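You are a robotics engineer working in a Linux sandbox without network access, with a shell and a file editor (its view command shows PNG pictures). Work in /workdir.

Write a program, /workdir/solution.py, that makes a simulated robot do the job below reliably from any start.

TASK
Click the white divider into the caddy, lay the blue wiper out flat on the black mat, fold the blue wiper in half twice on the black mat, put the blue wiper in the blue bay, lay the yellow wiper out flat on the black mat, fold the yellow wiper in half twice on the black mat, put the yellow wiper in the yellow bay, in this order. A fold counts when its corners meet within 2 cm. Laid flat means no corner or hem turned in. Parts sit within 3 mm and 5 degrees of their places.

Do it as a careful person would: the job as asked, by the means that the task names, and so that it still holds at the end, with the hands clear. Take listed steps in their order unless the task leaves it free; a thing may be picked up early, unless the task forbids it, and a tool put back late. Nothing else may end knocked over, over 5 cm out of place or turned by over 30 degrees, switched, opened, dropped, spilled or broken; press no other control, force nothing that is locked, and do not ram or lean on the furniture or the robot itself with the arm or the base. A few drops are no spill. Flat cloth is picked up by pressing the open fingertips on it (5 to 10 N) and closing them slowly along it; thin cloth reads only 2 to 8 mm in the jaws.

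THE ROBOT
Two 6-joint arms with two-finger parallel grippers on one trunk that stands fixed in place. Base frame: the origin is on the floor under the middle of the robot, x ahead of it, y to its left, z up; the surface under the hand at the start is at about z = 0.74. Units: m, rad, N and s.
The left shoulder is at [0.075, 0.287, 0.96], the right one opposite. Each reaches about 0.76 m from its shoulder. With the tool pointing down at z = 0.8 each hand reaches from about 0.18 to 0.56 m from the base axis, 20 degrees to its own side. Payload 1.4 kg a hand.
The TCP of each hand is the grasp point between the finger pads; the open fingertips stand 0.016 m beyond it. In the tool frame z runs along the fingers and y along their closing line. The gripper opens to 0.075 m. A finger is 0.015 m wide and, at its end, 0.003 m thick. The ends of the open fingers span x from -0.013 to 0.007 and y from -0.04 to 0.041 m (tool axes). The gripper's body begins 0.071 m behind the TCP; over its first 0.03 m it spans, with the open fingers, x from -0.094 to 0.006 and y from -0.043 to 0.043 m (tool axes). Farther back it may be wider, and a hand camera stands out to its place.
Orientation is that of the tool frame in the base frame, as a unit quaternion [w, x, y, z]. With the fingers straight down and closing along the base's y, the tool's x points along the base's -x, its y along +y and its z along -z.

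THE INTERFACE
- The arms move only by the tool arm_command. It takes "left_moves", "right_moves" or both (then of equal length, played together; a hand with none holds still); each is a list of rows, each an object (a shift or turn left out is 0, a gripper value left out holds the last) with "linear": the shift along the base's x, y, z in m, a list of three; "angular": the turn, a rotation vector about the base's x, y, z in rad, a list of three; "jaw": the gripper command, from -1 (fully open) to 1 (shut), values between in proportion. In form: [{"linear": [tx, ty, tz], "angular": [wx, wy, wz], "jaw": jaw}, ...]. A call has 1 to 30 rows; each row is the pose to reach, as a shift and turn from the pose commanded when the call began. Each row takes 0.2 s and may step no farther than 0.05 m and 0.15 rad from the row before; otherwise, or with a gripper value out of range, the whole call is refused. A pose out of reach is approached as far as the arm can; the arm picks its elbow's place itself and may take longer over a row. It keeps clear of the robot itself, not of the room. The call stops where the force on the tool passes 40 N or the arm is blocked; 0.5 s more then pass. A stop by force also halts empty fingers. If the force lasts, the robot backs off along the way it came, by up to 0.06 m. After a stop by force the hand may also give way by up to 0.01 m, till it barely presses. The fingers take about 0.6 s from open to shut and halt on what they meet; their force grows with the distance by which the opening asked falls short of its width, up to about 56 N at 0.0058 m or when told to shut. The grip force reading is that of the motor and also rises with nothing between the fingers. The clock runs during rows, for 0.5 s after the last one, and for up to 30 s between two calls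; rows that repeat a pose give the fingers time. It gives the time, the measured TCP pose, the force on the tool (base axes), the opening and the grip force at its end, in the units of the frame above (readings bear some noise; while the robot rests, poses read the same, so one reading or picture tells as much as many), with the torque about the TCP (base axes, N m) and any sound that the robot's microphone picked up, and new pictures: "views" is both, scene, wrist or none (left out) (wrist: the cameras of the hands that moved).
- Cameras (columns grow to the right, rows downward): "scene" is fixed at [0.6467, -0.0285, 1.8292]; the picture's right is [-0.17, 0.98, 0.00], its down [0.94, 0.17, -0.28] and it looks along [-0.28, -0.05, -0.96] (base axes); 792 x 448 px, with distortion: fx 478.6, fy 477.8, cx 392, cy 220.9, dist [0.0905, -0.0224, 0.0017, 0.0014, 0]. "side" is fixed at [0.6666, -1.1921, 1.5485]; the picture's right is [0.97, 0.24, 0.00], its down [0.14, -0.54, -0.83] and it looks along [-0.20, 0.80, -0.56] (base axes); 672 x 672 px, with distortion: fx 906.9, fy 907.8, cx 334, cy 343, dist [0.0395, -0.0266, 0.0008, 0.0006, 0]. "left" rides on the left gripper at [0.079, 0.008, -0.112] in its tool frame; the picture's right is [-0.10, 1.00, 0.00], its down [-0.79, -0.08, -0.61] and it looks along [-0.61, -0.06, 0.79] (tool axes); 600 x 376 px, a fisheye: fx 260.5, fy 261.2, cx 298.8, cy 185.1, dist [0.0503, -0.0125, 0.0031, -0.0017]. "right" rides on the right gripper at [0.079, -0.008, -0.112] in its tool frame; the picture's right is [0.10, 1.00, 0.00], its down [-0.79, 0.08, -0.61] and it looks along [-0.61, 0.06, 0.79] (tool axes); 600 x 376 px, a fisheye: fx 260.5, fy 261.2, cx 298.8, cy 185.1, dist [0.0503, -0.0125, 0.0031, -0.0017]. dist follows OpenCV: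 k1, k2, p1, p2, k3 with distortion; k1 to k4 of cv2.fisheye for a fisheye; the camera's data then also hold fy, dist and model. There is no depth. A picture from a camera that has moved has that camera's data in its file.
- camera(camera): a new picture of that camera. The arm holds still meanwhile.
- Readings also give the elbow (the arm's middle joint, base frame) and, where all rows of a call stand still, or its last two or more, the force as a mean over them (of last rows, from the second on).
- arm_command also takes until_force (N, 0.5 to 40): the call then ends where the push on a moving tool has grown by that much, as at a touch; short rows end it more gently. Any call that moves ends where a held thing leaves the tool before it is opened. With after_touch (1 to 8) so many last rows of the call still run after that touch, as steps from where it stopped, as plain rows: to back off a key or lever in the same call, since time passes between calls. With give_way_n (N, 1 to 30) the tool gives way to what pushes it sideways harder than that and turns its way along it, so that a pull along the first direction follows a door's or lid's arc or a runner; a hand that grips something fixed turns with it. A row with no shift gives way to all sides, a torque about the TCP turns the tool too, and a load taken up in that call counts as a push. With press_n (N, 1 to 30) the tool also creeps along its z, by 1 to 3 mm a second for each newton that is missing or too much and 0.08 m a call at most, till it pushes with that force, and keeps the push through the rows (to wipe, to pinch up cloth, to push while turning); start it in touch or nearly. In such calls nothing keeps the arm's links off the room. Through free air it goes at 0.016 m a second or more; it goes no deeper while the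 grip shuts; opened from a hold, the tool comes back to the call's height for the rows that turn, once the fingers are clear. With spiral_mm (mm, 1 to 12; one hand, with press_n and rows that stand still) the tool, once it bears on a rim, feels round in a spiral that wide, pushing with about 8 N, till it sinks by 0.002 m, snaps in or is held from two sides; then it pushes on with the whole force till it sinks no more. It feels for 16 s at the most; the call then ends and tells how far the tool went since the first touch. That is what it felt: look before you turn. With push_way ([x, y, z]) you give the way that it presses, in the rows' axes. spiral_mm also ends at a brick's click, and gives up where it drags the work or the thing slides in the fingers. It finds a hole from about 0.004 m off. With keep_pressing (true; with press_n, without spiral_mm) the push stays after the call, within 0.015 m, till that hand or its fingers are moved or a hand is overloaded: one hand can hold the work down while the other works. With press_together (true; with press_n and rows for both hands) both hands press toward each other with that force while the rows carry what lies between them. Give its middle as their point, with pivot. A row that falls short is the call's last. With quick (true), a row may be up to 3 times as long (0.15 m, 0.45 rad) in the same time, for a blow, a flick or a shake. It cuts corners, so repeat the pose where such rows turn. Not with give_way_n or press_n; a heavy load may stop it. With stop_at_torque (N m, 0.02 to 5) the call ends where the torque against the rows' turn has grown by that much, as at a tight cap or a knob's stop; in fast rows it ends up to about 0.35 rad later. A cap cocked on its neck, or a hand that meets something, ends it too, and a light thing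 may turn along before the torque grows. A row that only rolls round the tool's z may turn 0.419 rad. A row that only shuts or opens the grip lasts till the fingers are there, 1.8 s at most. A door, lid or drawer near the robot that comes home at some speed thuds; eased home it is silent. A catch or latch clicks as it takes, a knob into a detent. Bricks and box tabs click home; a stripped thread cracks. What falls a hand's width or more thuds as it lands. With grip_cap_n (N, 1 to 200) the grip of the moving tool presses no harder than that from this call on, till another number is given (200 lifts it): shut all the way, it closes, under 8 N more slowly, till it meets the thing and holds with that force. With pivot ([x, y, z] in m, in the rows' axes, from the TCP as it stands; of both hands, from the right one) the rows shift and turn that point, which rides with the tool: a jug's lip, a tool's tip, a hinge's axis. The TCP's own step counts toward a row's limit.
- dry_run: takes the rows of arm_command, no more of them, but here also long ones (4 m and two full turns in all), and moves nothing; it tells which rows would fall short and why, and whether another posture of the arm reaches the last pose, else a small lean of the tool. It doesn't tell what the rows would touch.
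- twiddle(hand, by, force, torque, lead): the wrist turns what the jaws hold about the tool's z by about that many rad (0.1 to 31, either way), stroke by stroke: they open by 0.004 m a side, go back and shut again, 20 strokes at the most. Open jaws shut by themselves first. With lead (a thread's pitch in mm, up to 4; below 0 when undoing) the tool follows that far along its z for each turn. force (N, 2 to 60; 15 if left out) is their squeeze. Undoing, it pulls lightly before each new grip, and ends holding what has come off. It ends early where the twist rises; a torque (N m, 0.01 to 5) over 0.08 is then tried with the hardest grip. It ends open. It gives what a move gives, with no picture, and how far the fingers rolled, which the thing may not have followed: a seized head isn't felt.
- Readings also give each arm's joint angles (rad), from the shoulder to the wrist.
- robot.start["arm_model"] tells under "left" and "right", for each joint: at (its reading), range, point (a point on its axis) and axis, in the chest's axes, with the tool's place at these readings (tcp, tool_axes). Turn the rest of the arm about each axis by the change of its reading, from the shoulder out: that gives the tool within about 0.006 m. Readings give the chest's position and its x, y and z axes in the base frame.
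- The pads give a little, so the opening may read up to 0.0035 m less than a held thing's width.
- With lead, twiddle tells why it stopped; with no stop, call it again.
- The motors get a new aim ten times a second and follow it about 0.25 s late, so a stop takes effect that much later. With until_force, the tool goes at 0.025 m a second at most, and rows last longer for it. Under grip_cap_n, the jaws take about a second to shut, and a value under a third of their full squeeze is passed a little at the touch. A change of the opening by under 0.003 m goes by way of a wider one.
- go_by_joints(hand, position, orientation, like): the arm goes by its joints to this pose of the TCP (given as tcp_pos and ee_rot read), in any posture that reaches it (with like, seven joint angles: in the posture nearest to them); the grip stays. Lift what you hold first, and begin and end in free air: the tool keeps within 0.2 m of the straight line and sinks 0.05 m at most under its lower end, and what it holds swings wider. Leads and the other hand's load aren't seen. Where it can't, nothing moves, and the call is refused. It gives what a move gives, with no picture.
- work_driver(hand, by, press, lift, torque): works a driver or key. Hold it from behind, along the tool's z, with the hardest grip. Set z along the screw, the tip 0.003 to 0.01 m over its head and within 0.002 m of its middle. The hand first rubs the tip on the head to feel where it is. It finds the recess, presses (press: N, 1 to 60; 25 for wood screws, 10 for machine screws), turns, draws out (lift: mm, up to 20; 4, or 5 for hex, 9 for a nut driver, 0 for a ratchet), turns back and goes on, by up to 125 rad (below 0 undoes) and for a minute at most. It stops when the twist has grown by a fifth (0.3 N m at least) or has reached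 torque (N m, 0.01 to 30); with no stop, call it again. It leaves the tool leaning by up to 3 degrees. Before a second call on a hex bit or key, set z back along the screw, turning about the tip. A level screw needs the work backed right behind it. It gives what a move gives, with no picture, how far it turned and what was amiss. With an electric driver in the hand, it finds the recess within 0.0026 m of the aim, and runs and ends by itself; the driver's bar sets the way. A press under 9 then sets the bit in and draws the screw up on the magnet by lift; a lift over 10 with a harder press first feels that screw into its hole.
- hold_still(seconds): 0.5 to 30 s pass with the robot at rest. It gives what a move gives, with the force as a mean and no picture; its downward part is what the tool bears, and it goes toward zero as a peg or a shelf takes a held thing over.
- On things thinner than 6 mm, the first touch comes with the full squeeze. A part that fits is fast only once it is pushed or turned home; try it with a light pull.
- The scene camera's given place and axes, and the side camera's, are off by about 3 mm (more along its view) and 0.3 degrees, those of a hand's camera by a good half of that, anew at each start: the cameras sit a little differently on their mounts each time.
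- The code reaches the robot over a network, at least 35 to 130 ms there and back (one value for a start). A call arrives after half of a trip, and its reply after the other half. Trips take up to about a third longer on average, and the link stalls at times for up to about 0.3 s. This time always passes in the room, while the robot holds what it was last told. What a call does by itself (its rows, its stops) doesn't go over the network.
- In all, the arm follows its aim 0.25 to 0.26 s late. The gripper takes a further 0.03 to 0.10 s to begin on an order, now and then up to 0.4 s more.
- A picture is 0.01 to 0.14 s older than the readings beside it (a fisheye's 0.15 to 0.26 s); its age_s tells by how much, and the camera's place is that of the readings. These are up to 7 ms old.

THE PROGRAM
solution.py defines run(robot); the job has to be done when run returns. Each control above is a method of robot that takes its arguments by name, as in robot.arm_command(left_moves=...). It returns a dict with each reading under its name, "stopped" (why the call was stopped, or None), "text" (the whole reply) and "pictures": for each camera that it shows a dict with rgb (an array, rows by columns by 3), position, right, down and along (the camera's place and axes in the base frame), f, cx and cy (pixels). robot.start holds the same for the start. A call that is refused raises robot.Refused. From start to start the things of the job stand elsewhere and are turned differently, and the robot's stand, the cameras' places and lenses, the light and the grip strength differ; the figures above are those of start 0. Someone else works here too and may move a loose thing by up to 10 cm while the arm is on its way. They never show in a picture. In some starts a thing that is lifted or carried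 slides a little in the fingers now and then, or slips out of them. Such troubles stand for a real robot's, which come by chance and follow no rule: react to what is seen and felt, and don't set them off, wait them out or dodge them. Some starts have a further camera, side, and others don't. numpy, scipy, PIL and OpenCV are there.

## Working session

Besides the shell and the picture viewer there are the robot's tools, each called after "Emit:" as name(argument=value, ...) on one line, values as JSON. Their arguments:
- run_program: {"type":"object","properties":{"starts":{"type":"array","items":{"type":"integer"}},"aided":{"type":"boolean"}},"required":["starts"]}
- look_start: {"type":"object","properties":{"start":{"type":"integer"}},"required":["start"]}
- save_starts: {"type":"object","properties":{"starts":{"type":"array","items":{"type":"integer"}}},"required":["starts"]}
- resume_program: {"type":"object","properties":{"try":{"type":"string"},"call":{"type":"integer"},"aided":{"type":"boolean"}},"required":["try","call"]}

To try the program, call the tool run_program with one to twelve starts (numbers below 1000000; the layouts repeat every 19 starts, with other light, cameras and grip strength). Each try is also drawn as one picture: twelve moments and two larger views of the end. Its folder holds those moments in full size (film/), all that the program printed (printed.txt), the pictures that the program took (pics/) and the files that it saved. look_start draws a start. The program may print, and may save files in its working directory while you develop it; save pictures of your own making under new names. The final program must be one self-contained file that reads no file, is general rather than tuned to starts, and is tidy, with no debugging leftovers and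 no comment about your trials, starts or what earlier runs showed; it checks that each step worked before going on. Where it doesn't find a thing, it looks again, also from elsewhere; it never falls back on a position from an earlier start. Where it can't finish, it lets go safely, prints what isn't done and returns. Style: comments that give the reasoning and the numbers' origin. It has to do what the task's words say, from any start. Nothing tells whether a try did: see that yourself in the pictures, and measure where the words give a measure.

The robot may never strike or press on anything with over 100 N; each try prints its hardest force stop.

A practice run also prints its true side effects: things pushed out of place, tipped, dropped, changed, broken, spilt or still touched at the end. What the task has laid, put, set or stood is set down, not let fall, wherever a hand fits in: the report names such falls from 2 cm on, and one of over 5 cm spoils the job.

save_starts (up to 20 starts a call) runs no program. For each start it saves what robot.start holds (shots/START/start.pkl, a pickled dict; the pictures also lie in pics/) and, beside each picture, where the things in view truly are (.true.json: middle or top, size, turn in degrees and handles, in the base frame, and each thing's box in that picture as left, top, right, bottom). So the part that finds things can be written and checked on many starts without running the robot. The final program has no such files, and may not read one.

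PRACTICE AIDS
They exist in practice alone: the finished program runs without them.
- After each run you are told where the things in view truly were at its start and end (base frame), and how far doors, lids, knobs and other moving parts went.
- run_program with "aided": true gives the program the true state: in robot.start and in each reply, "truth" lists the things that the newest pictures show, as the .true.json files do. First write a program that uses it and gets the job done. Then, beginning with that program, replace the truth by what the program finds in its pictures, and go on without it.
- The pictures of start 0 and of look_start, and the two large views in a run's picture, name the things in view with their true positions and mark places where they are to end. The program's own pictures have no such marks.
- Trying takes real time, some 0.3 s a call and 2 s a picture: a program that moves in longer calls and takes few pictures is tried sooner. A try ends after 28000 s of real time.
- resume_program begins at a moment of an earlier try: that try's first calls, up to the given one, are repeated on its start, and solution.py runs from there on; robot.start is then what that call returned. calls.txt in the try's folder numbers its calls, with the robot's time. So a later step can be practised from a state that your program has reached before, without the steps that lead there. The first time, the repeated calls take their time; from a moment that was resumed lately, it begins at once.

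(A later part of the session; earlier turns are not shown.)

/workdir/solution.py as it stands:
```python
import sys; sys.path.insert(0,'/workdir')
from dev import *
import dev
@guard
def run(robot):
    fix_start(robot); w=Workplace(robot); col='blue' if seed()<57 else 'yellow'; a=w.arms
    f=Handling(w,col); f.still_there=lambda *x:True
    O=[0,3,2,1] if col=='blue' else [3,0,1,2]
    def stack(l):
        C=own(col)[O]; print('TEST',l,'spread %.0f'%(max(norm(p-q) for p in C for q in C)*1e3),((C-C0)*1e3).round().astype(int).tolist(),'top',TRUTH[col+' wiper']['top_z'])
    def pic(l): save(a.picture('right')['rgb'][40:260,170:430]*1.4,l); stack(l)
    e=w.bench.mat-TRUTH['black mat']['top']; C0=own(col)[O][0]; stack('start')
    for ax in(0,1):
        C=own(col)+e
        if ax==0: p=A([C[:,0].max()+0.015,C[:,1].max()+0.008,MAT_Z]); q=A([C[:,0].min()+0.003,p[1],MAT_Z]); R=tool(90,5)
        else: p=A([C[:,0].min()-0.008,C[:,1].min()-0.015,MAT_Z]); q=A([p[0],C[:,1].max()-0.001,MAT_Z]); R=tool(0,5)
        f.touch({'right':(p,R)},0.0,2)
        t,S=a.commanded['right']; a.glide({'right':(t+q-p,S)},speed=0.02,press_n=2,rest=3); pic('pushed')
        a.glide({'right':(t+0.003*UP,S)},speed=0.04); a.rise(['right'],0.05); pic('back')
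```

```bash
cd /workdir; cat dev.py; cat lg; cat mock.py
```

```text
"""Development layer: loads the parts, logs to log.txt, keeps the truth."""
import glob, time, os, re, builtins, pickle, traceback
for _f in sorted(glob.glob('/workdir/parts/*.py')): exec(compile(open(_f).read(),_f,'exec'))
A=np.array
np.set_printoptions(suppress=True,linewidth=200,precision=4)
_log=None
def print(*a):
    global _log
    if _log is None: _log=open('log.txt','w')
    builtins.print(*a,file=_log,flush=True)
TRUTH={}
class Spy:
    def __init__(s,robot): s.r=robot; s.start=robot.start; s.Refused=robot.Refused; s.n=0; s.t=robot.start.get('t',0); s.keep(robot.start)
    def keep(s,r):
        for x in r.get('truth',[]): TRUTH[x['name']]=x
    def __getattr__(s,name):
        def f(**kw):
            t0=time.time(); r=getattr(s.r,name)(**kw); s.n+=1; s.keep(r)
            if name=='arm_command':
                who='/'.join(x.name for x in traceback.extract_stack()[:-1] if x.name not in('play','g','<module>','_run_code','_run_module_as_main','run','move'))[-26:]
                o=''
                for h in HANDS:
                    if h+'_moves' in kw: o+=' | %s %s F%s gap %.1f g%.0f'%(h[0],r[h+'_tcp_pos'],r.get(h+'_mean force',r[h+'_force']),r[h+'_finger_gap']*1e3,r[h+'_grasp_force'])
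                print('#%d %s t%.0f(+%.1f)'%(s.n,who,r['t'],r['t']-s.t)+o); s.t=r['t']
                for l in r['text'].split('\n'):
                    if not l.startswith(('t:','left_','right_','chest','left joints','right joints','stops so far')): print('      >>',l[:170])
            return r
        return f
_learn=Hand.learn
def learn(s,tip,turn,e,sp):
    g=s.error(tip,turn); _learn(s,tip,turn,e,sp); n=s.error(tip,turn)
    print('   look',s.name[0],np.degrees(n[:3]).round(1),(n[3:]*1e3).round(1),'change',np.degrees(n[:3]-g[:3]).round(1),((n-g)[3:]*1e3).round(1),'sd %.1f'%(np.sqrt(np.diag(sp)[3:].max())*1e3))
Hand.learn=learn
def guard(f):
    def g(robot):
        try: f(Spy(robot))
        except Exception: print(traceback.format_exc()); builtins.print('EXC')
    return g
def seed(): return int(re.search(r'start(\d+)',os.getcwd()).group(1))
def own(name): return A(TRUTH[name+' wiper']['own_corners'])
def show(n):
    t=TRUTH.get(n+' wiper')
    if t: print('   TRUTH',n,t['own_corners'],t['lies_open'],t['top_z'])
_n=[0]
def save(im,label=''):
    im=np.ascontiguousarray(np.clip(im,0,255).astype(np.uint8)); cv2.putText(im,label,(4,im.shape[0]-6),0,0.45,(255,255,255),1)
    _n[0]+=1; cv2.imwrite('s%03d.png'%_n[0],im[:,:,::-1]); print('SNAP',_n[0],label)
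def snap(c,name,label='',mid=None,r=(0.27,0.3),res=0.0016):
    m=A(TRUTH['black mat']['top'] if mid is None else mid)
    v=TopView(c,m[:2]-r,m[:2]+r,0.744,res); im=np.clip(v.rgb,0,255).astype(np.uint8)
    for i,p in enumerate(own(name)):
        q=tuple(np.round(v.cell(p)).astype(int)); cv2.circle(im,q,2,(255,0,0),-1); cv2.putText(im,str(i),q,0,0.45,(255,255,255),1)
    save(im,label); show(name)
def tipview(c,label=''): save(cv2.resize(c['rgb'][60:240,190:410],None,fx=1.5,fy=1.5,interpolation=cv2.INTER_CUBIC),label)
def true_arms(robot):
    if 'arm_model' not in robot.start: robot.start['arm_model']=pickle.load(open('/workdir/shots/%d/start.pkl'%(seed()%19),'rb'))['arm_model']
    a=Arms(robot)
    if 'black mat' not in TRUTH: a.picture('scene')
    m=A(TRUTH['black mat']['top']); k=at(TRUTH['wiper caddy']['centre'],0.744)
    a.landmarks=lambda eye:np.vstack([edge_points(rectangle(m,.43,.4,0),False,0,0.008),edge_points(rectangle(m+[.107,-.024,-.003],.714,1.192,0),True,0,0.015)]+[edge_points(rectangle(k+[s*.095,0,0],.151,.152,0),True,1,0.005) for s in(1,-1)])
    return a,m
def d_park(a,names=HANDS):
    a.move({n:(A([0.18,0.53*SIDE[n],0.93]),tool(45*SIDE[n])) for n in names},speed=0.2,views='scene'); a.settle(names); return a.picture('scene')
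def d_mask(f,name):
    v=(f[...,2]-f[...,0])/(f[...,2]+f[...,0]+20); return v>0.25 if name=='blue' else v<-0.38
def d_inward(c,name,p,r=0.03):
    v=TopView(c,p[:2]-r,p[:2]+r,p[2],0.001); d=v.points[d_mask(v.rgb,name)]-p; return heading(d[norm(d,axis=1)<r].mean(0))
def d_spot(p,diag,yaw,gap,m=0.01):
    y=toward(yaw+90); return A(p)+sum(e*(m+gap/2*abs(y@e)) for e in(toward(diag+45),toward(diag-45)))
def d_yaw(a,h,pts,cands):
    def cost(y):
        c=0
        for p,turn in pts:
            t=a.hand[h].least_tilt(p,y+turn); c+=1000 if t is None else t+0.1*abs(wrap(y+turn-a.hand[h].bearing(p)))
        return c
    return min(cands,key=cost)
def d_line(a,h,p,q,y0,y1,n=5,t0=0,t1=0): return [a.hand[h].pose(mix(p,q,k/n),mix(y0,y1,k/n),mix(t0,t1,k/n)) for k in range(1,n+1)]
def d_pinch(a,G,gap,F=7,n=3,pics=False,hover=0.07):
    """G: hand -> (tip on the surface, yaw[, tilt])"""
    P={h:a.hand[h].pose(*g) for h,g in G.items()}
    a.move({h:a.hand[h].pose(p+hover*UP,*yaw_and_tilt(R)) for h,(p,R) in P.items()},gap=gap,rest=1,views='wrist'); a.settle(P); [a.look(h) for h in P]
    a.move({h:[(p+.015*UP,R),(p+.002*UP,R)] for h,(p,R) in P.items()},speed=0.06)
    a.stay(P,[None]*5,press_n=F,views='wrist' if pics else None)
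    if pics: [tipview(a.picture(h),'press %d'%(gap*1e3)) for h in P]
    a.stay(P,list(np.linspace(gap,0,n+1)[1:]),press_n=F,views='wrist' if pics else None)
    if pics: [tipview(a.picture(h),'shut %.1f'%(a.gap(h)*1e3)) for h in P]
def must(ok):
    if not ok: raise Trouble('short')
def d_down(a,P,gap,F,hover=0.07):
    must(a.move({h:a.hand[h].pose(p+hover*UP,*yaw_and_tilt(R)) for h,(p,R) in P.items()},gap=gap,rest=1,views='wrist')); a.settle(P); [a.look(h) for h in P]
    for h in P: P[h]=a.hand[h].pose(P[h][0],*yaw_and_tilt(P[h][1]))
    must(a.move({h:[(p+.015*UP,R),(p+.002*UP,R)] for h,(p,R) in P.items()},speed=0.06))
    a.stay(P,[None]*4,press_n=F)
def d_slide(a,G,F=3,gap=0.01):
    """G: hand -> (point, yaw, shift)"""
    P={h:a.hand[h].pose(at(g[0],0.744),g[1]) for h,g in G.items()}
    d_down(a,P,gap,F)
    a.move({h:(a.where(h)[0]+G[h][2],a.where(h)[1]) for h in G},speed=0.04,press_n=F); a.rise(G,0.07)
def d_shut(a,names,gap,F=7,shift=None,n=4):
    if shift is None: a.stay(names,[gap/2,0,0],press_n=F)
    else: a.play({h:[(a.commanded[h][0]+shift[h]*min(k/n,1),a.commanded[h][1],gap*max(1-k/n,0)) for k in range(1,n+3)] for h in names},press_n=F)
def d_fold1(a,name,yaw0,gap,mg=0.014,tilt=36,H=0.8,zend=0.008,over=0.0):
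    C=own(name); C=C[np.argsort([heading(p-C.mean(0)) for p in C])] # near-right, far-right, far-left, near-left
    u=unit(at(C[1]+C[2]-C[0]-C[3],0)); v=np.cross(UP,u); mid=at(C.mean(0),0.744); P={}; sh={}; inner={}
    for h,i in(('left',2),('right',1)):
        s=SIDE[h]; yaw=heading(u)-yaw0*s; p=at(d_spot(C[i],heading(-u-s*v),yaw,gap,mg),0.744); P[h]=a.hand[h].pose(p,yaw)
        y=toward(yaw+90); y=y*np.sign(y@(-u-1.01*s*v)); sh[h]=y*gap/2; inner[h]=p+sh[h]
    d_down(a,P,gap,7); d_shut(a,HANDS,gap,shift={h:sh[h]*0.6 for h in HANDS}); print('TEST gaps',a.gap('left'),a.gap('right'))
    W={h:[] for h in HANDS}
    for h in HANDS:
        d=(inner[h]-mid)@u; base=inner[h]-d*u+SIDE[h]*v*0.006; y,t=yaw_and_tilt(P[h][1])
        for k in range(1,9):
            th=np.pi*k/8; W[h].append(a.hand[h].pose(base+u*(d*np.cos(th)-over*k/8)+UP*(H*d*np.sin(th)+zend*k/8),y,mix(t,tilt,k/8)))
    must(a.move({h:W[h][:4] for h in W},speed=0.1,views='wrist')); [save(a.picture(h)['rgb'][:260,100:500]) for h in HANDS]
    must(a.move({h:W[h][4:] for h in W},speed=0.1,rest=1,views='both')); [tipview(a.picture(h)) for h in HANDS]; sideview(a,name)
    return u,v,{h:W[h][-1] for h in W}
def sideview(a,name,r=130):
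    c=a.picture('side'); u,v=project(c,own(name).mean(0)).astype(int); save(cv2.resize(c['rgb'][max(v-r,0):v+r//2,max(u-r,0):u+r],None,fx=1.5,fy=1.5)); show(name)
def d_frame(name):
    C=own(name); C=C[np.argsort([heading(p-C.mean(0)) for p in C])]
    u=unit(at(C[1]+C[2]-C[0]-C[3],0)); return C,u,np.cross(UP,u),at(C.mean(0),0.744)
def d_laydown(a,E,way,L,name,pics=True,clear=0.02,drag=0.02,zend=0.004):
    """E: hand -> end pose on the surface"""
    def seq(*ws): return {h:[a.hand[h].pose(p-way*s+UP*z,*yaw_and_tilt(R)) for s,z in ws] for h,(p,R) in E.items()}
    must(a.move(seq((L+drag,L+clear)),speed=0.08,rest=4,views='wrist' if pics else None))
    if pics: [save(a.picture(h)['rgb'][:260,150:450]) for h in E]; sideview(a,name)
    must(a.move(seq((L+drag-0.02,L-0.01),(drag,0.012),(0,zend)),speed=0.07,views='wrist' if pics else None))
    if pics: [save(a.picture(h)['rgb'][:260,100:500]) for h in E]; show(name)
def spread(name,l=''):
    C=own(name); print('TEST',l,'spread %.0f'%(max(norm((p-q)[:2]) for p in C for q in C)*1e3),((C-C[0])*1e3).round().astype(int).tolist(),'top',TRUTH[name+' wiper']['top_z'])
def d_fold2(a,name,back=0.07,gap=0.07,F=8,hold=0.008,way=-1,zend=0.006,h='right',tilt=0,roll=0,drag=0.02):
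    C=own(name); C=C[np.argsort(C[:,1])]; r,l=C[:2].mean(0),C[2:].mean(0); v=unit(at(l-r,0)); u=np.cross(v,UP); C=own(name)
    sg=np.sign(((l+r)/2-A(TRUTH[name+' wiper']['centre']))@u)
    p=at((l+r)/2-sg*u*back,0.746); P={h:a.hand[h].pose(p,heading(u),tilt)}
    d_down(a,P,gap,F); a.stay(P,[gap*2/3,gap/3,hold,hold],press_n=F,views='wrist'); save(a.picture(h)['rgb'][:260,150:450],'%g %g %.1f'%(back,F,a.gap(h)*1e3))
    print('TEST',back,gap,F,'gap',a.gap(h),a.reply[h+'_grasp_force'],'moved',((own(name)-C)@v*1e3).round())
    L=0.1425-gap/2+0.005; a.rise(P,L+0.025,speed=0.08)
    e=p+way*v*0.05; d_laydown(a,{h:(e,P[h][1])},way*v,L,name,clear=0.025,zend=zend,drag=drag); spread(name,'laid')
    return e,u,v,P[h][1]
def d_strip(name):
    """centre, unit along the strip, unit from crease to hems"""
    C=own(name); j=1+np.argmin(norm(C[1:]-C[0],axis=1)); p=(C[0]+C[j])/2; q=(C.sum(0)-C[0]-C[j])/2
    v=unit(at(p-q,0)); u=np.cross(v,UP); u=u*np.sign(((p+q)/2-A(TRUTH[name+' wiper']['centre']))@u)
    return at((p+q)/2-u*0.07,0.746),v,u
def pairs(name,l=''):
    C=own(name); j=1+np.argmin(norm(C[1:]-C[0],axis=1)); k=[i for i in(1,2,3) if i!=j]; print('TEST',l,'pairs',((C[0]-C[j])*1e3).round(),((C[k[0]]-C[k[1]])*1e3).round(),'top',TRUTH[name+' wiper']['top_z'])
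def d_turn(a,name,to,ang,F=3):
    c,v,u=d_strip(name); v=v*np.sign(v[1]); R=lambda k:Rotation.from_euler('z',ang*k,degrees=True)
    pos=lambda h,k: mix(c,at(to,0.746),k)+R(k).apply(SIDE[h]*v*0.115)
    yaw={h:a.hand[h].bearing(pos(h,0.5))-ang/2 for h in HANDS}
    P={h:a.hand[h].pose(pos(h,0),yaw[h],10) for h in HANDS}; d_down(a,P,0.03,F)
    dz={h:a.where(h)[0][2]-0.746 for h in HANDS}
    a.move({h:[a.hand[h].pose(pos(h,k)+dz[h]*UP,yaw[h]+ang*k,10) for k in np.arange(1,7)/6] for h in HANDS},speed=0.06,press_n=F); a.rise(HANDS,0.07)
def d_fold2b(a,name,gap=0.05,hold=0.007,F=8,mg=0.014,tilt=26,way=-1,taut=0.004,zend=0.006,drag=0.02):
    c,v,u=d_strip(name); u=u*np.sign(u[1]); v=v*np.sign(v[0]); C=own(name)
    def see(l): save(np.hstack([a.picture(h)['rgb'][5:235,225:375]*1.5 for h in HANDS]),l); print('TEST',l,a.gap('left'),a.gap('right'),a.reply['left_grasp_force'],a.reply['right_grasp_force'],own(name)[:,2],((own(name)-C)@v*1e3).round())
    P={h:a.hand[h].pose(c+SIDE[h]*u*(0.07-mg),heading(-SIDE[h]*u),tilt) for h in HANDS}
    d_down(a,P,gap,F); a.stay(HANDS,[gap*0.7,0.02],press_n=F,views='wrist'); see('20'); a.stay(HANDS,[hold,hold],press_n=F,views='wrist'); see('shut')
    L=0.1425-gap/2+0.005
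    def go(z,d=0,dy=0): return {h:(p+UP*z+d*v+SIDE[h]*u*dy,R) for h,(p,R) in P.items()}
    a.move({h:[go(0.02)[h],go(L+0.025,0,taut)[h]] for h in HANDS},speed=0.08,rest=3,views='wrist'); see('up')
    d_laydown(a,go(0,way*0.05,taut),way*v,L,name,pics=False,clear=0.025,zend=zend,drag=drag); sideview(a,name); spread(name,'laid')
    return go(zend,way*0.05,taut),way*v
def d_lay2(a,E,way,L,roll=0,drag=0.02,zend=0.006,clear=0.03,zdrag=0.014):
    ax=np.cross(UP,way)
    def seq(*ws): return {h:[(p-way*s+UP*z,Rotation.from_rotvec(ax*np.radians(r))*R) for s,z,r in ws] for h,(p,R) in E.items()}
    must(a.move(seq((L+drag,L+clear,0)),speed=0.1,rest=4,views='wrist')); print('TEST hang',own('blue')[:,2])
    must(a.move(seq((L+drag-0.02,L-0.01,roll*0.2),(drag,zdrag,roll),(0,zend,roll)),speed=0.07,views='wrist'))
def d_foldE(a,name,gap=0.04,hold=0.004,F=12,mg=0.016,me=0.014,tilt=22,taut=0.002,roll=0,x0=0.36):
    c,v,u=d_strip(name); u=u*np.sign(u[1]); v=v*np.sign(v[0]); C=own(name); held=np.argsort(C@v)[:2]; free=np.argsort(C@v)[2:]
    def see(l,w=100): save(np.hstack([a.picture(h)['rgb'][40:250,300-w:300+w]*1.4 for h in HANDS]),l); print('TEST',l,a.gap('left'),a.gap('right'),a.reply['left_grasp_force'],a.reply['right_grasp_force'],own(name).tolist())
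    p0=c-v*(0.14-me-gap/2)
    P={h:a.hand[h].pose(p0+SIDE[h]*u*(0.07-mg),heading(-SIDE[h]*u),tilt) for h in HANDS}
    d_down(a,P,gap,F); a.stay(HANDS,[gap*0.7,gap*0.35,hold,hold],press_n=F,views='wrist'); see('shut')
    L=0.285-me-gap
    def go(*ws): return {h:[(p+UP*z+(x-p0[0])*v+SIDE[h]*u*taut,Rotation.from_rotvec(u*np.radians(r))*R) for x,z,r in ws] for h,(p,R) in P.items()}
    must(a.move(go((p0[0],0.02,0),(x0+0.04,L*0.7,0),(x0-0.03,L+0.035,0)),speed=0.1,rest=4,views='wrist')); see('hang')
    must(a.move(go((x0-0.02,L,0),(x0+0.14,L-0.125,0)),speed=0.07,rest=2,views='wrist')); see('half',200,['right'])
    e=own(name)[free].mean(0); xe=p0[0]+(e-p0)@v+me+gap; du=(e-p0)@u+0.07; print('TEST xe',xe,du)
    P={h:(p+du*u,R) for h,(p,R) in P.items()}
    must(a.move(go((xe+0.04,L-0.145,roll/2),(xe+0.005,0.04,roll),(xe-0.004,0.025,roll)),speed=0.06,rest=2,views='wrist')); see('over',200)
    must(a.move(go((xe,0.008,roll)),speed=0.04,rest=2,views='wrist')); see('down',200)
    a.stay(HANDS,[0.015,0.03,0.04,0.05],views='wrist'); see('open',200)
    a.rise(HANDS,0.06,speed=0.06,views='wrist'); see('off',200); spread(name,'free')
def runno(): return int(re.search(r'(\d+)_start',os.getcwd()).group(1))
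def d_foldA(a,name,gap=0.072,hold=0.004,holdc=0.003,F=12,mg=0.024,tilt=28,taut=0.0,off=0.0,sg=1,n=3,x0=0.41,free=True):
    c,v,u=d_strip(name); u=u*np.sign(u[1]); v=v*np.sign(v[0]); C=own(name)
    def see(l,w=70): save(np.hstack([a.picture(h)['rgb'][5:235,300-w:300+w]*1.4 for h in HANDS]),l); print('TEST',l,a.gap('left'),a.gap('right'),a.reply['left_grasp_force'],a.reply['right_grasp_force'],own(name)[:,2],((own(name)-C)@v*1e3).round(),((own(name)-C)@u*1e3).round())
    P={h:a.hand[h].pose(c+v*off+SIDE[h]*u*(0.07-mg),heading(-SIDE[h]*u),tilt) for h in HANDS}
    d_down(a,P,gap,F); a.stay(HANDS,list(np.linspace(gap,0.02,n+1)[1:]),press_n=F,views='wrist'); see('20')
    a.play({h:[(*a.commanded[h],g)]*2 for h,g in(('left',holdc),('right',hold))},press_n=F,views='wrist'); see('shut')
    def go(*ws): return {h:[(p+UP*z+(x-c[0])*v+SIDE[h]*u*taut,R) for x,z in ws] for h,(p,R) in P.items()}
    for k in range(2):
        if a.move(go((c[0],0.03),(c[0],0.15),(x0-sg*0.09,0.155)),speed=0.08,rest=4,views='wrist'): break
    see('hang')
    a.move(go((x0-sg*0.09,0.135),(x0+sg*0.08,0.012),(x0+sg*0.09,0.006)),speed=0.07,views='wrist'); spread(name,'laid'); save(a.picture('right')['rgb'][60:260,60:540]*1.3)
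    if not free: return
    a.move({h:(a.where(h)[0]+0.006*UP,a.where(h)[1]) for h in HANDS},gap=0.03,rest=2)
< truncated lines 199-222 >
...6,0.36+L+0.07-xfree,10),(xc,r+0.015,0)),speed=0.07,rest=2,views='wrist')); a.settle(HANDS); [a.look(h) for h in HANDS]; see('half',200,['right'])
    e=own(name)[free].mean(0); xe=pr[0]+(e-pr)@v-bite+over; du=(e-K2)@u; print('TEST xe',xe,du)
    P={h:(p+du*u,R) for h,(p,R) in P.items()}
    must(a.move(go((xe-0.01,0.04,flip),(xe,zrel,flip)),speed=0.06,rest=2,views='wrist')); see('down',150,['right'])
    o={'left':v if lw==180 else u,'right':v}
    a.play({h:[(a.commanded[h][0]+o[h]*g/2,a.commanded[h][1],g) for g in(0.015,0.03,0.045,0.045)] for h in HANDS},views='wrist'); tipview(a.picture('right'),'open')
    a.move({h:(a.where(h)[0]+0.06*UP+0.03*SIDE[h]*u,a.where(h)[1]) for h in HANDS},speed=0.06,views='wrist'); tipview(a.picture('right'),'off'); spread(name,'free'); d_park(a); sideview(a,name)
def tdiv(l=''):
    D=TRUTH['white divider']; K=TRUTH['wiper caddy']; print('TEST',l,'div-caddy',((A(D['centre'])-K['centre'])*1e3).round(),D['yaw'],D['tilt'],D['foot_top_z'],'caddy',K['centre'],K['yaw'])
def fix_start(robot):
    if 'arm_model' not in robot.start: robot.start['arm_model']=pickle.load(open('/workdir/shots/%d/start.pkl'%(seed()%19),'rb'))['arm_model']
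def keep(c,label):
    _n[0]+=1; pickle.dump((dict(c,rgb=np.clip(c['rgb'],0,255).astype(np.uint8)),dict(TRUTH)),open('k%03d_%s.pkl'%(_n[0],label),'wb'))
def sideat(a,p,r=110,k=1.5,l=''):
    c=a.picture('side'); u,v=project(c,p).astype(int); save(cv2.resize(c['rgb'][max(v-r,0):v+r*3//4,max(u-r,0):u+r],None,fx=k,fy=k),l)
def d_tow(a,name,bay,pin,yaw,zc=0.812,tilt=0):
    h='right'; W=[(at(pin,0.76),tool(yaw,tilt))]; tail=pin-toward(yaw-90)*0.08; p=pin.copy(); stage=at(bay,0)+[0,0.17,0]
    while p[1]>bay[1]+0.13:
        p=p+unit([np.clip((bay[0]-p[0])*12,-1,1),-1,0])*0.02; d=unit(at(p-tail,0)); tail=p-d*0.08
        W.append((at(p,np.interp(p[1]-bay[1],[0.13,0.2],[zc,0.76])),tool(wrap(heading(d)+90),tilt)))
    for k in range(2):
        if a.move({h:W},speed=0.07,views='wrist'): break
    spread(name,'at wall'); sideat(a,p)
    R=tool(0,tilt); a.move({h:(at(bay,zc)+[0,0.03,0],R)},speed=0.06,views='wrist'); a.look(h); spread(name,'over'); sideat(a,bay+[0,0.05,0])
    a.move({h:[(at(bay,0.78)+[0,-0.03,0],R),(at(bay,0.757)+[0,-0.055,0],R)]},speed=0.05,views='wrist'); spread(name,'down'); sideat(a,bay)
    a.play({h:[(a.commanded[h][0],a.commanded[h][1],g) for g in(0.02,0.03,0.04,0.04)]}); spread(name,'open')
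    a.rise([h],0.08,speed=0.06,views='wrist'); spread(name,'free'); save(a.picture(h)['rgb'][:260,100:500]); sideat(a,bay); show(name)
def DEBUG(what,s,*a):
    if what in HOOK: HOOK[what](s,*a)
HOOK={}
_see=Handling.see
def see(s):
    o=_see(s); m=s.bench.mat+[0,0.15*(o.middle[1]>s.bench.mat[1]+0.2),0]; v=TopView(LAST[0],m-[.26,.23,0],m+[.26,.29,0],o.view.z,.001); im=np.clip(v.rgb,0,255).astype(np.uint8); I=lambda p:tuple(np.round(v.cell(p)).astype(int))
    if s.colour+' wiper' in TRUTH:
        e=s.bench.mat-TRUTH['black mat']['top']
        for i,p in enumerate(own(s.colour)+e): cv2.circle(im,I(p),3,(255,0,0),-1); cv2.putText(im,str(i),I(p),0,0.7,(255,255,255),2)
    H=o.hems()
    if H: cv2.line(im,I(H[0][1].tip),I(H[0][2].tip),(0,255,0),1)
    x,y=I(s.bench.mat+[0,0.15*(o.middle[1]>s.bench.mat[1]+0.2),0]); t=TRUTH.get(s.colour+' wiper',{})
    save(cv2.resize(im,(300,300),interpolation=cv2.INTER_AREA),'%.2f/%s d%.1f'%(o.share,t.get('lies_open'),H[0][0] if H else 99)); show(s.colour)
    pickle.dump((o.points,o.share,dict(TRUTH),s.colour,s.bench.mat),open('o%03d.pkl'%_n[0],'wb'))
    return o
Handling.see=see
HSKEW=lambda: 0 if seed()%4<2 else 90
SKEW=lambda first: 0 if seed()%4<2 else (45 if first else -45)

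_pp={}
def _pressed(s,G): _pp.update({h:s.arms.picture(h) for h in G})
def _scooped(s,G):
    for h in G:
        if s.arms.gap(h)<0.0008 or s.arms.squeeze(h)<1.5: save(np.hstack([c['rgb'][70:230,230:370] for c in(_pp[h],s.arms.picture(h))]),'%s %d %d'%(h,G[h].yaw,G[h].tilt))
HOOK.update(pressed=_pressed,scooped=_scooped)

LAST=[None]; _ov=Workplace.overview
def ov(s): LAST[0]=_ov(s); return LAST[0]
Workplace.overview=ov

def sides(col,l=''):
    C=own(col); print('TEST',l,'sides',(norm((C-np.roll(C,-1,0))[:,:2],axis=1)*1e3).round(),'diag',(norm((C[:2]-C[2:])[:,:2],axis=1)*1e3).round(),'z',((C[:,2]-.744)*1e3).round(),C.mean(0)[:2].round(3),TRUTH[col+' wiper']['lies_open'],TRUTH[col+' wiper']['top_z'])

def fold_hooks(col):
    def both(s,l,w=70,r=(60,240)): save(np.hstack([s.arms.picture(h)['rgb'][r[0]:r[1],300-w:300+w]*1.3 for h in HANDS]),l)
    def held(s): print('TEST held',[(s.arms.gap(h),s.arms.squeeze(h)) for h in HANDS]); both(s,'held',50)
    def hung(s): both(s,'hung',50,(20,300)); print('TEST hung',[s.arms.gap(h) for h in HANDS]); pairs(col,'hung')
    def free(s,c,h):
        if h=='right': save(c['rgb'][60:340,230:540]*1.3,'free')
    HOOK.update(hung1=lambda s:(s.arms.picture('right'),pairs(col,'hung1')),held=held,hung=hung,free=free,strip=lambda s:pairs(col,'strip'),half=lambda s:print('TEST half',(own(col)+s.bench.mat-TRUTH['black mat']['top']).round(3).tolist()),down=lambda s:(both(s,'down'),spread(col,'down')))

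def d_ruck(f,quad,F=5,wide=0.072,L=55,deep=0.018,bias=0.0,way=-1,roll=0,pics=True,taut=0.002,up=0.017):
    a=f.arms; col=f.colour; C0=own(col); u=toward(quad.angle); v=toward(quad.angle+90)
    E=quad.corners[:2].mean(0)+bias*u; K=quad.corners[2:].mean(0)+bias*u
    def side(l,p=E):
        if pics and 'side' in a.robot.start.get('pictures',{'side':0}) or pics and seed()==2: sideat(a,p,70,2.2,l)
    P={'left':(f.surface(K-MARGIN*v)+PLY*UP,tool(quad.angle-90,27)),'right':(f.surface(E+0.016*v)+PLY*UP,tool(quad.angle+90,27))}
    f.touch(P,{'left':PINCH,'right':wide},F)
    a.play({h:[(*a.commanded[h],g-d) for d in(PINCH/3,PINCH*2/3,PINCH,PINCH)] for h,g in(('left',PINCH),('right',wide))},press_n=F); f.tighten(['left'])
    a.rise(['right'],0.05)
    R=lean(tool(quad.angle),quad.angle-90,L); m=at(E,MAT_Z)
    must(a.move({'right':(m-0.03*v+0.05*UP,R)},gap=0.04,views='wrist')); a.settle(['right']); c=a.look('right')
    print('TEST moved',((own(col)-C0)@u*1e3).round(),'left gap',a.gap('left'),a.squeeze('left'))
    must(a.move({'right':[(m-0.015*v+0.021*UP,R),(m+deep*v+0.021*UP,R)]},speed=0.05,views='wrist'))
    if pics: save(a.picture('right')['rgb'][40:300,170:430]*1.3,'in')
    a.stay(['right'],[0.02,0,0],views='wrist'); print('TEST flat',a.gap('right'),a.squeeze('right'))
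    drop=WIPER_SIDE/2-0.01; w=norm(K-E); mid=f.on_mat(A([0.42,quad.middle[1],MAT_Z]),0.15,0.15)+[way*0.06,0,0]
    def path(*st): return {'left':[f.hand['left'].leaning(mid+[-way*s,w/2-MARGIN+taut,z],tool(-90,15)) for s,z,r in st],
        'right':[f.hand['right'].leaning(mid+[-way*s,-w/2+deep,z+up*(1-r*0.5)],Rotation.from_rotvec([0,way*np.radians(roll*r),0])*lean(tool(0),-90,L)) for s,z,r in st]}
    s0=-way*(E[0]-mid[0])
    must(a.move(path((s0,0.06,0),(drop+0.06,drop+0.02,0)),speed=0.08,rest=4,views='wrist')); spread(col,'hung'); print('TEST gaps',a.gap('left'),a.gap('right'),((own(col).mean(0)-a.where('right')[0])*1e3).round())
    if pics: save(a.picture('right')['rgb'][0:300,100:500]*1.3,'hung')
    must(a.move(path((drop+0.03,drop-0.015,0),(drop-0.03,drop-0.04,0.2),(0.01,0.016,1),(0,0.009,1)),speed=0.07,views='wrist')); spread(col,'laid')
    a.play({'left':[(*a.commanded['left'],g) for g in(0.018,0.035,0.035)],'right':[(*a.commanded['right'],g) for g in(0.008,0.012,0.012)]})
    p,S=a.where('right'); q,T=a.where('left')
    a.move({'right':[(p-S.apply([0,0,0.04]),S),(p-S.apply([0,0,0.04])+0.05*UP,S)],'left':[(q+0.03*UP,T),(q+0.07*UP,T)]},speed=0.05); a.settle(HANDS)
    a.move({'right':f.hand['right'].leaning(a.where('right')[0]-[0,0.05,0],tool(20,10))})

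def page_hooks(col,pics=('in','held','down')):
    def both(s,l,w=110,r=(40,280),cs=None):
        cs=cs or [s.arms.picture(h) for h in (HANDS if l in pics else HANDS[:1])]
        if l in pics: save(np.hstack([c['rgb'][r[0]:r[1],300-w:300+w]*1.3 for c in cs]),l)
    def held(s): both(s,'held'); pairs(col,'held %s'%[(round(s.arms.gap(h)*1e3,1),round(s.arms.squeeze(h))) for h in HANDS])
    C0=[0]
    def mv(l): print('TEST moved',l,((own(col)-C0[0])*1e3).round().astype(int).tolist())
    def strip(s): pairs(col,'strip'); C0[0]=own(col)
    HOOK.update({'in':lambda s:both(s,'in'),'traced':lambda s:(both(s,'traced'),mv('traced')),'held':held,'strip':strip,'hung':lambda s:(save(s.arms.picture('right')['rgb'][20:330,60:400]*1.4,'hung'),print('TEST hung',((own(col)-s.arms.where('right')[0])*1e3).round().astype(int).tolist())),'down':lambda s:(both(s,'down'),spread(col,'down'))})

def over_hooks(col,pics=('held','down','open')):
    def pic(s,l):
        c=s.arms.picture('right')
        if l in pics: save(cv2.resize(c['rgb'][80:250,215:385]*1.4,None,fx=1.5,fy=1.5),l)
    def rel(s,l): print('TEST',l,[(round(s.arms.gap(h)*1e3,1),round(s.arms.squeeze(h))) for h in HANDS],((own(col)+s.bench.mat-TRUTH['black mat']['top']-s.arms.where('right')[0])[O[0]]*1e3).round().astype(int).tolist())
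    O=[np.arange(4)]
    def strip(s):
        C=own(col); far=np.argsort(-C[:,0]); lo=far[:2][np.argmin(C[far[:2],2])]; up=far[:2].sum()-lo
        nb=lambda i,j:[k for k in((i+1)%4,(i-1)%4) if k!=j][0]
        O[0]=A([lo,up,nb(up,lo),nb(lo,up)]); D=C[O[0]]; print('TEST upper-lower far',((D[1]-D[0])*1e3).round(),'near',((D[2]-D[3])*1e3).round())
    def stack(l):
        C=own(col)[O[0]]; print('TEST',l,'spread %.0f'%(max(norm(p-q) for p in C for q in C)*1e3),((C-C[0])*1e3).round().astype(int).tolist()[1:],'top',TRUTH[col+' wiper']['top_z'])
    HOOK.update(strip=strip,held=lambda s:(pic(s,'held'),rel(s,'held')),down=lambda s:(pic(s,'down'),rel(s,'down')),open=lambda s:(pic(s,'open'),stack('open')),free=lambda s,c,h:h=='right' and 'free' in pics and save(c['rgb'][20:280,80:400]*1.3,'free'))
    return stack

def pinch_hooks(col,pics=('ruck','held','hung')):
    O=[np.arange(4),0]
    def pic(s,l):
        c=s.arms.picture('right')
        if l in pics: save(c['rgb'][20:280,200:400]*1.4 if l in('hung','down') else cv2.resize(c['rgb'][70:240,235:365]*1.4,None,fx=1.5,fy=1.5),l)
    G=lambda s:' '.join('%.1f/%.0f'%(s.arms.gap(h)*1e3,s.arms.squeeze(h)) for h in HANDS)
    def strip(s):
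        C=own(col); far=np.argsort(-C[:,0]); lo=far[:2][np.argmin(C[far[:2],2])]; up=far[:2].sum()-lo
        nb=lambda i,j:[k for k in((i+1)%4,(i-1)%4) if k!=j][0]
        O[0]=A([lo,up,nb(up,lo),nb(lo,up)]); D=O[1]=C[O[0]]; print('TEST upper-lower far',((D[1]-D[0])*1e3).round(),'near',((D[2]-D[3])*1e3).round())
    def mv(s,l): pic(s,l); print('TEST',l,G(s),'moved',((own(col)[O[0]]-O[1])[:,:2]*1e3).round().astype(int).tolist())
    def stack(l):
        C=own(col)[O[0]]; print('TEST',l,'spread %.0f'%(max(norm(p-q) for p in C for q in C)*1e3),((C-C[0])*1e3).round().astype(int).tolist()[1:],'top',TRUTH[col+' wiper']['top_z'])
    HOOK.update(strip=strip,ruck=lambda s:mv(s,'ruck'),held=lambda s:mv(s,'held'),hung=lambda s:(pic(s,'hung'),stack('hung '+G(s))),down=lambda s:(pic(s,'down'),stack('down')))
    return stack
#!/bin/bash
# lg first last [height] [regex] [lines]: sheet + short log
cd /workdir; date +%T; D=""; G=(); for n in $(seq -f %03g $1 $2); do D="$D $(ls -d runs/${n}_*)"; G+=("runs/${n}_*/s[0-9]*.png"); done
python3 sn.py 1950 ${3:-260} "${G[@]}"
for d in $D; do echo "== ${d#runs/} $(tail -1 $d/calls.txt | cut -d' ' -f1-3)"; grep -E "${4:->>|Trouble|Error|TEST|line }" $d/log.txt | grep -v 'TEST still\|raise Tr\|dev.py", line 36\|in need' | sed 's/^TEST //; s/^ *//; s/out of reach, approached as far as the arm can//; s/File "\/workdir\/parts\///' | cut -c1-${W:-170}; done | head -${5:-70}
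"""Offline smoke test: python3 mock.py [case index] [start number]; the world never changes."""
import sys,os,pickle,importlib.util,numpy as np,cv2,glob
from scipy.spatial.transform import Rotation as Ro
sys.path.insert(0,'/workdir'); import dev; from dev import *; from builtins import print
k=int(sys.argv[1]) if len(sys.argv)>1 else 0
s,c,T,b=pickle.load(open('/workdir/tmp/cases.pkl','rb'))[k]; s=int(s)
nxt=max(int(os.path.basename(d)[:3]) for d in glob.glob('/workdir/runs/[0-9]*'))+1
d='/workdir/tmp/%03d_start%d'%(nxt,s); os.system('rm -rf /workdir/tmp/*_start*'); os.makedirs(d); os.chdir(d)
st=pickle.load(open('/workdir/shots/%d/start.pkl'%(s%19),'rb'))
if len(sys.argv)>2: # draw a blue rectangle: x,y,length,width,angle
    x,y,l,w,an=map(float,sys.argv[2].split(',')); im=c['rgb'].copy(); im[morph(d_mask(im,'blue'),cv2.MORPH_DILATE,2)&(np.arange(im.shape[1])>400)]=(140,170,150)
    R=rectangle(A([x,y,.745]),l,w,an); cv2.fillConvexPoly(im,(project(c,R)*16).astype(np.int32),(50,100,170),shift=4); c=dict(c,rgb=im); T['blue wiper']['own_corners']=R.tolist()
class Mock:
    Refused=RuntimeError
    def __init__(m): m.start=dict(st,truth=list(T.values())); m.r=dict(st); m.n=0
    def pic(m,n):
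        if n not in HANDS: return dict(c) if n=='scene' else dict(st['pictures'].get(n,c))
        def pose(r): w,x,y,z=r[n+'_ee_rot']; return A(r[n+'_tcp_pos']),Ro.from_quat([x,y,z,w])
        c0=st['pictures'][n]; (p0,R0),(p,R)=pose(st),pose(m.r); D=R*R0.inv(); o=dict(c0,position=p+D.apply(c0['position']-p0),**{a:D.apply(c0[a]) for a in('right','down','along')})
        v,u=np.mgrid[:376,:600]; x=(u-o['cx'])/o['f']; y=(v-o['cy'])/o['fy']; r=np.hypot(x,y)+1e-9; t=np.linspace(0,1.5,99); K=o['dist']; th=np.interp(r,t*(1+K[0]*t**2+K[1]*t**4+K[2]*t**6+K[3]*t**8),t)
        ray=(np.sin(th)*x/r)[...,None]*o['right']+(np.sin(th)*y/r)[...,None]*o['down']+np.cos(th)[...,None]*o['along']
        o['rgb']=sample(c['rgb'],project(c,o['position']+ray*((0.743-o['position'][2])/np.minimum(ray[...,2],-0.05))[...,None])); return o
    def out(m,P): m.n+=1; assert m.n<int(os.environ.get('N',70)),'ENOUGH'; return dict(m.r,pictures={n:m.pic(n) for n in P},stopped=None,text='',truth=list(T.values()))
    def camera(m,camera): return m.out([camera])
    def arm_command(m,views=None,**kw):
        H=[h for h in HANDS if h+'_moves' in kw]; assert len({len(kw[h+'_moves']) for h in H})==1
        for h in H:
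            M=kw[h+'_moves']; assert len(M)<=30; l=np.zeros(3); Q=Ro.identity()
            for r in M:
                S=Ro.from_rotvec(r['angular']); assert norm(r['linear']-l)<=0.05 and (S*Q.inv()).magnitude()<=0.15,'step'; l=A(r['linear']); Q=S
                if 'jaw' in r: m.r[h+'_finger_gap']=max((1-r['jaw'])*0.0375,0.002); m.r[h+'_grasp_force']=10*(r['jaw']>0.7)
            w,x,y,z=m.r[h+'_ee_rot']; x,y,z,w=(Q*Ro.from_quat([x,y,z,w])).as_quat(); m.r[h+'_ee_rot']=[w,x,y,z]; m.r[h+'_tcp_pos']=(m.r[h+'_tcp_pos']+l).round(4).tolist()
        return m.out((H if views in('wrist','both') else [])+(['scene'] if views in('scene','both') else []))
sp=importlib.util.spec_from_file_location('sol','/workdir/solution.py'); mod=importlib.util.module_from_spec(sp); sp.loader.exec_module(mod); t0=time.time(); mod.run(Mock())
os.system("grep -E 'TEST|Error|line ' log.txt | grep -v still | cut -c1-150 | tail -%s"%os.environ.get('T',8)); print('mock done %.0fs'%(time.time()-t0))
```

```bash
cd /workdir; cat parts/50_divider.py
```

```text
# ----------------------------------------------------------------------------------------------
# The divider: a 3 mm plate on two feet, with a grip bar on the middle of its upper edge.
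# ----------------------------------------------------------------------------------------------

PLATE_HEIGHT, BAR_HEIGHT, FOOT_OFFSET = 0.054, 0.062, 0.055


def whiteness(rgb):
    """Higher on the divider, even in the hand's shadow, than on the table or the mat."""
    red, green, blue = np.moveaxis(np.log(rgb + 15), -1, 0)
    return green + 2 * np.minimum(red - green, 0.05) - 2 * np.maximum(np.abs(red - blue) - 0.3, 0)


def find_bar(cam, bench, ruled_out=()):
    """The top of the standing divider's 80 by 14 mm bar and its heading, or None."""
    def streak(view):
        white = whiteness(view.rgb)
        free = morph(view.seen, cv2.MORPH_ERODE, round(0.012 / view.pitch))
        free &= ~morph(coloured(view.rgb), cv2.MORPH_DILATE, round(0.006 / view.pitch))
        free &= depth_inside(bench.table, view.points) > 0.04
        free &= depth_inside(bench.caddy_outline(), view.points) < 0  # its lettering would match
        for place in ruled_out:
            free &= norm(view.points - place, axis=-1) > 0.04

        def score(mean):
            sides = [mean(white, (0.018, 0.003), ahead, 0.004 * side)
                     - mean(white, (0.018, 0.005), ahead, 0.012 * side)
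                     for ahead in (-0.029, -0.01, 0.01, 0.029) for side in (1, -1)]
            ends = [sum(mean(white, (0.01, 0.003), 0.033 * end, 0.004 * side)
                        - mean(white, (0.008, 0.003), 0.044 * end, 0.005 * side)
                        for side in (1, -1)) / 2 for end in (1, -1)]
            return free * np.maximum(sides + 2 * ends, 0).prod(0) ** (1 / 12)
        return score

    view = TopView(cam, BENCH_LOW, BENCH_HIGH, TABLE_Z + BAR_HEIGHT - 0.001, 0.003)
    top, angle, _ = seek(view, streak(view), range(-90, 90, 9))
    view = TopView(cam, top - 0.07, top + 0.07, top[2], 0.001)
    top, angle, contrast = seek(view, streak(view), angle + np.arange(-7, 7.1))
    print("TEST bar", top, angle, contrast)
    return (top, angle) if contrast > 0.2 else None


def find_plate(cam, middle, angle, reach=0.012, least=0.27):
    """The middle of the divider's lower edge and its heading, from a guess at both, or None.

    The rear foot lies straight under the hand's camera, out of the hand's shadow. It tells the
    place along the plate; the plate's upper edge above it tells the place across, and the turn.
    """
    foot = middle - toward(angle) * FOOT_OFFSET
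    low, high = (TopView(cam, foot - reach - 0.025, foot + reach + 0.025, foot[2] + z, 0.0004)
                 for z in (0.002, PLATE_HEIGHT))
    white, light = whiteness(low.rgb), np.log(high.rgb[..., 0] + 15)

    def score(mean):
        lugs = [mean(white, (0.004, 0.005), 0.0055 * end, 0.009 * side)
                - mean(white, (0.004, 0.005), 0.0105 * end, 0.009 * side)
                for end in (1, -1) for side in (1, -1)]
        ridge = [mean(light, (0.016, 0.003), ahead) - mean(light, (0.016, 0.002), ahead, aside)
                 for ahead in (-0.008, 0.008) for aside in (-0.003, 0.003)]
        near = norm((low.points - foot)[..., :2], axis=-1) < reach
        return near * np.maximum(lugs + ridge, 0).prod(0) ** (1 / 8)

    foot, angle, contrast = seek(low, score, angle + np.arange(-6, 6.1, 1))
    print("TEST plate", (at(foot + toward(angle) * FOOT_OFFSET, middle[2]) - middle) * 1e3, angle, contrast)
    return (at(foot + toward(angle) * FOOT_OFFSET, middle[2]), angle) if contrast > least else None


class DividerStep:
    """The right hand stands the divider between the ribs in the middle of the caddy's sides."""

    GRIP_DEPTH = 0.028  # the pads still cover the 16 mm bar after it has slid by a centimetre
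    CARRY_HEIGHT = 0.056  # 20 mm over the caddy's rim
    GAP = 0.036

    def __init__(self, work):
        self.work, self.arms, self.bench = work, work.arms, work.bench
        self.hand = work.arms.hand["right"]
        self.ruled_out = []
        self.in_hand = self.level = None

    def run(self):
        for _ in range(6):
            try:
                self.pick_up(*self.locate())
                self.seat()
                self.let_go()
                return self.check()
            except Trouble as trouble:
                print(f"Divider: {trouble}; starting over.")
                self.put_aside()
        raise Trouble("the divider is not clicked in")

    def locate(self):
        """The middle of the divider's foot and its heading, as seen from close above."""
        self.bench.find_caddy(self.work.overview())
        for cam in self.work.viewpoints("right"):
            found = find_bar(cam, self.bench, self.ruled_out)
            if found:
                break
        top, angle = need(found, "it is nowhere to be seen standing")
        bearing = self.hand.bearing(top)
        found = at(top, self.bench.ground(top)), bearing + wrap(angle - bearing, 180)
        self.ruled_out = self.ruled_out[-1:] + [top]
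        for height in (0.05, 0.012):
            over = self.hand.pose(found[0] + (BAR_HEIGHT + height) * UP, found[1])
            need(self.arms.travel({"right": over}, gap=self.GAP, views="wrist"), "out of reach")
            found = need(find_plate(self.arms.look("right"), *found, 0.018), "it is not there")
        self.ruled_out = []
        return found

    def pick_up(self, foot, angle):
        arms, grip = self.arms, foot + (BAR_HEIGHT - self.GRIP_DEPTH) * UP
        turn = self.hand.pose(grip + self.CARRY_HEIGHT * UP, angle)[1]
        need(arms.move({"right": (grip, turn)}, speed=0.05, rest=1), "the hand was blocked")
        arms.stay(["right"], [0.025, 0.016, 0, 0, 0], views="wrist")
        need(0.01 < arms.gap("right") < 0.017, "the fingers missed its bar")
        cam = arms.look("right")
        foot, angle = find_plate(cam, foot, angle) or (foot, angle)
        tip, turn = cam["hand"]
        self.in_hand = turn.inv().apply(foot - tip)
        self.level = tool(0, yaw_and_tilt(turn)[1])
        arms.move({"right": (tip + self.CARRY_HEIGHT * UP, turn)}, speed=0.08, views="wrist")
        self.see_held(arms.look("right"))

    def held_foot(self, pose=None):
        tip, turn = pose or self.arms.where("right")
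        return tip + turn.apply(self.in_hand)

    def pose_for(self, foot, angle):
        turn = Rotation.from_euler("z", angle, degrees=True) * self.level
        return foot - turn.apply(self.in_hand), turn

    def see_held(self, cam):
        """Where the held divider's foot is. Askew by 5 degrees, it would show 4 mm aside."""
        need(self.arms.gap("right") > 0.01, "it slipped out")
        held, angle = self.held_foot(cam["hand"]), yaw_and_tilt(cam["hand"][1])[0]
        foot, _ = need(find_plate(cam, held, angle, least=0.15), "it has slid in the fingers")
        slid = (foot - held) @ toward(angle)  # the pads leave it no play across
        need(abs(slid) < 0.005, "it has slid in the fingers")
        return held + slid * toward(angle)

    def seat(self):
        """Line it up by the caddy's own edges, feel for both slots, and press it home."""
        arms, bench = self.arms, self.bench
        goal = at(bench.caddy, CADDY_RIM_Z + 0.014)
        angle = max((wrap(bench.caddy_angle + s) for s in (90, -90)),
                    key=lambda a: self.hand.posture(*self.pose_for(goal, a))[0] - a / 1000)
        high = self.pose_for(at(goal, TABLE_Z + self.CARRY_HEIGHT), angle)
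        for _ in range(3):
            need(arms.move({"right": high}, speed=0.1, views="wrist"), "the way was blocked")
            for looks_left in range(5, -1, -1):
                cam = arms.look("right", bench.caddy_landmarks)
                need(cam["located"], "the caddy is not where it was")
                miss = goal - self.see_held(cam)
                if norm(miss[:2]) < 0.001 or not looks_left:
                    break
                tip, turn = arms.commanded["right"]
                arms.glide({"right": (tip + miss, high[1] * cam["hand"][1].inv() * turn)},
                           views="wrist")
            if self.press_home():
                return
        raise Trouble("it does not go into the slots")

    def press_home(self):
        arms, heard = self.arms, ""
        for rows, options in ((7, dict(press_n=4)), (10, dict(press_n=15, spiral_mm=5))):
            arms.stay(["right"], [None] * rows, **options)
            heard += arms.heard()
        if self.held_foot()[2] > CADDY_FLOOR_Z + 0.012 and not heard:
            return False  # still on the rim, where a harder push would only skew it
        arms.stay(["right"], [None] * 8, press_n=20)
        print("TEST depth", self.held_foot()[2] - CADDY_FLOOR_Z, heard, arms.heard())
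        return "snap" in heard + arms.heard() or self.held_foot()[2] < CADDY_FLOOR_Z + 0.001

    def let_go(self):
        """Take the push off first, or the hand would drop as its fingers open."""
        tip, turn = self.arms.commanded["right"]
        self.arms.play({"right": [(tip + 0.003 * UP, turn, gap)
                                  for gap in (None, None, 0.02, 0.04, 0.04)]})
        self.arms.rise(["right"], 0.045, speed=0.08, views="wrist")
        self.in_hand = None

    def check(self):
        cam = self.arms.look("right", self.bench.caddy_landmarks)
        angle = yaw_and_tilt(self.arms.where("right")[1])[0]
        foot, angle = need(find_plate(cam, self.bench.caddy, angle), "it is not in its slots")
        need(norm(foot - self.bench.caddy) < 0.005
             and abs(wrap(angle - self.bench.caddy_angle - 90, 180)) < 5, "it sits askew")

    def put_aside(self):
        """Stand a divider that is still in the hand on the mat, where nothing is in its way."""
        arms = self.arms
        if self.in_hand is not None and arms.gap("right") > 0.01:
            spot = at(mix(self.bench.mat, self.hand.base, 0.2), MAT_Z)
            arms.rise(["right"], TABLE_Z + 0.08 - self.held_foot()[2], speed=0.08, rest=1)
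            arms.move({"right": [self.pose_for(spot + z * UP, 0) for z in (0.08, 0.025)]},
                      speed=0.08)
            arms.stay(["right"], [None] * 15, press_n=5)  # this also rights it in the fingers
        if arms.gap("right") < 0.02:
            self.let_go()
```

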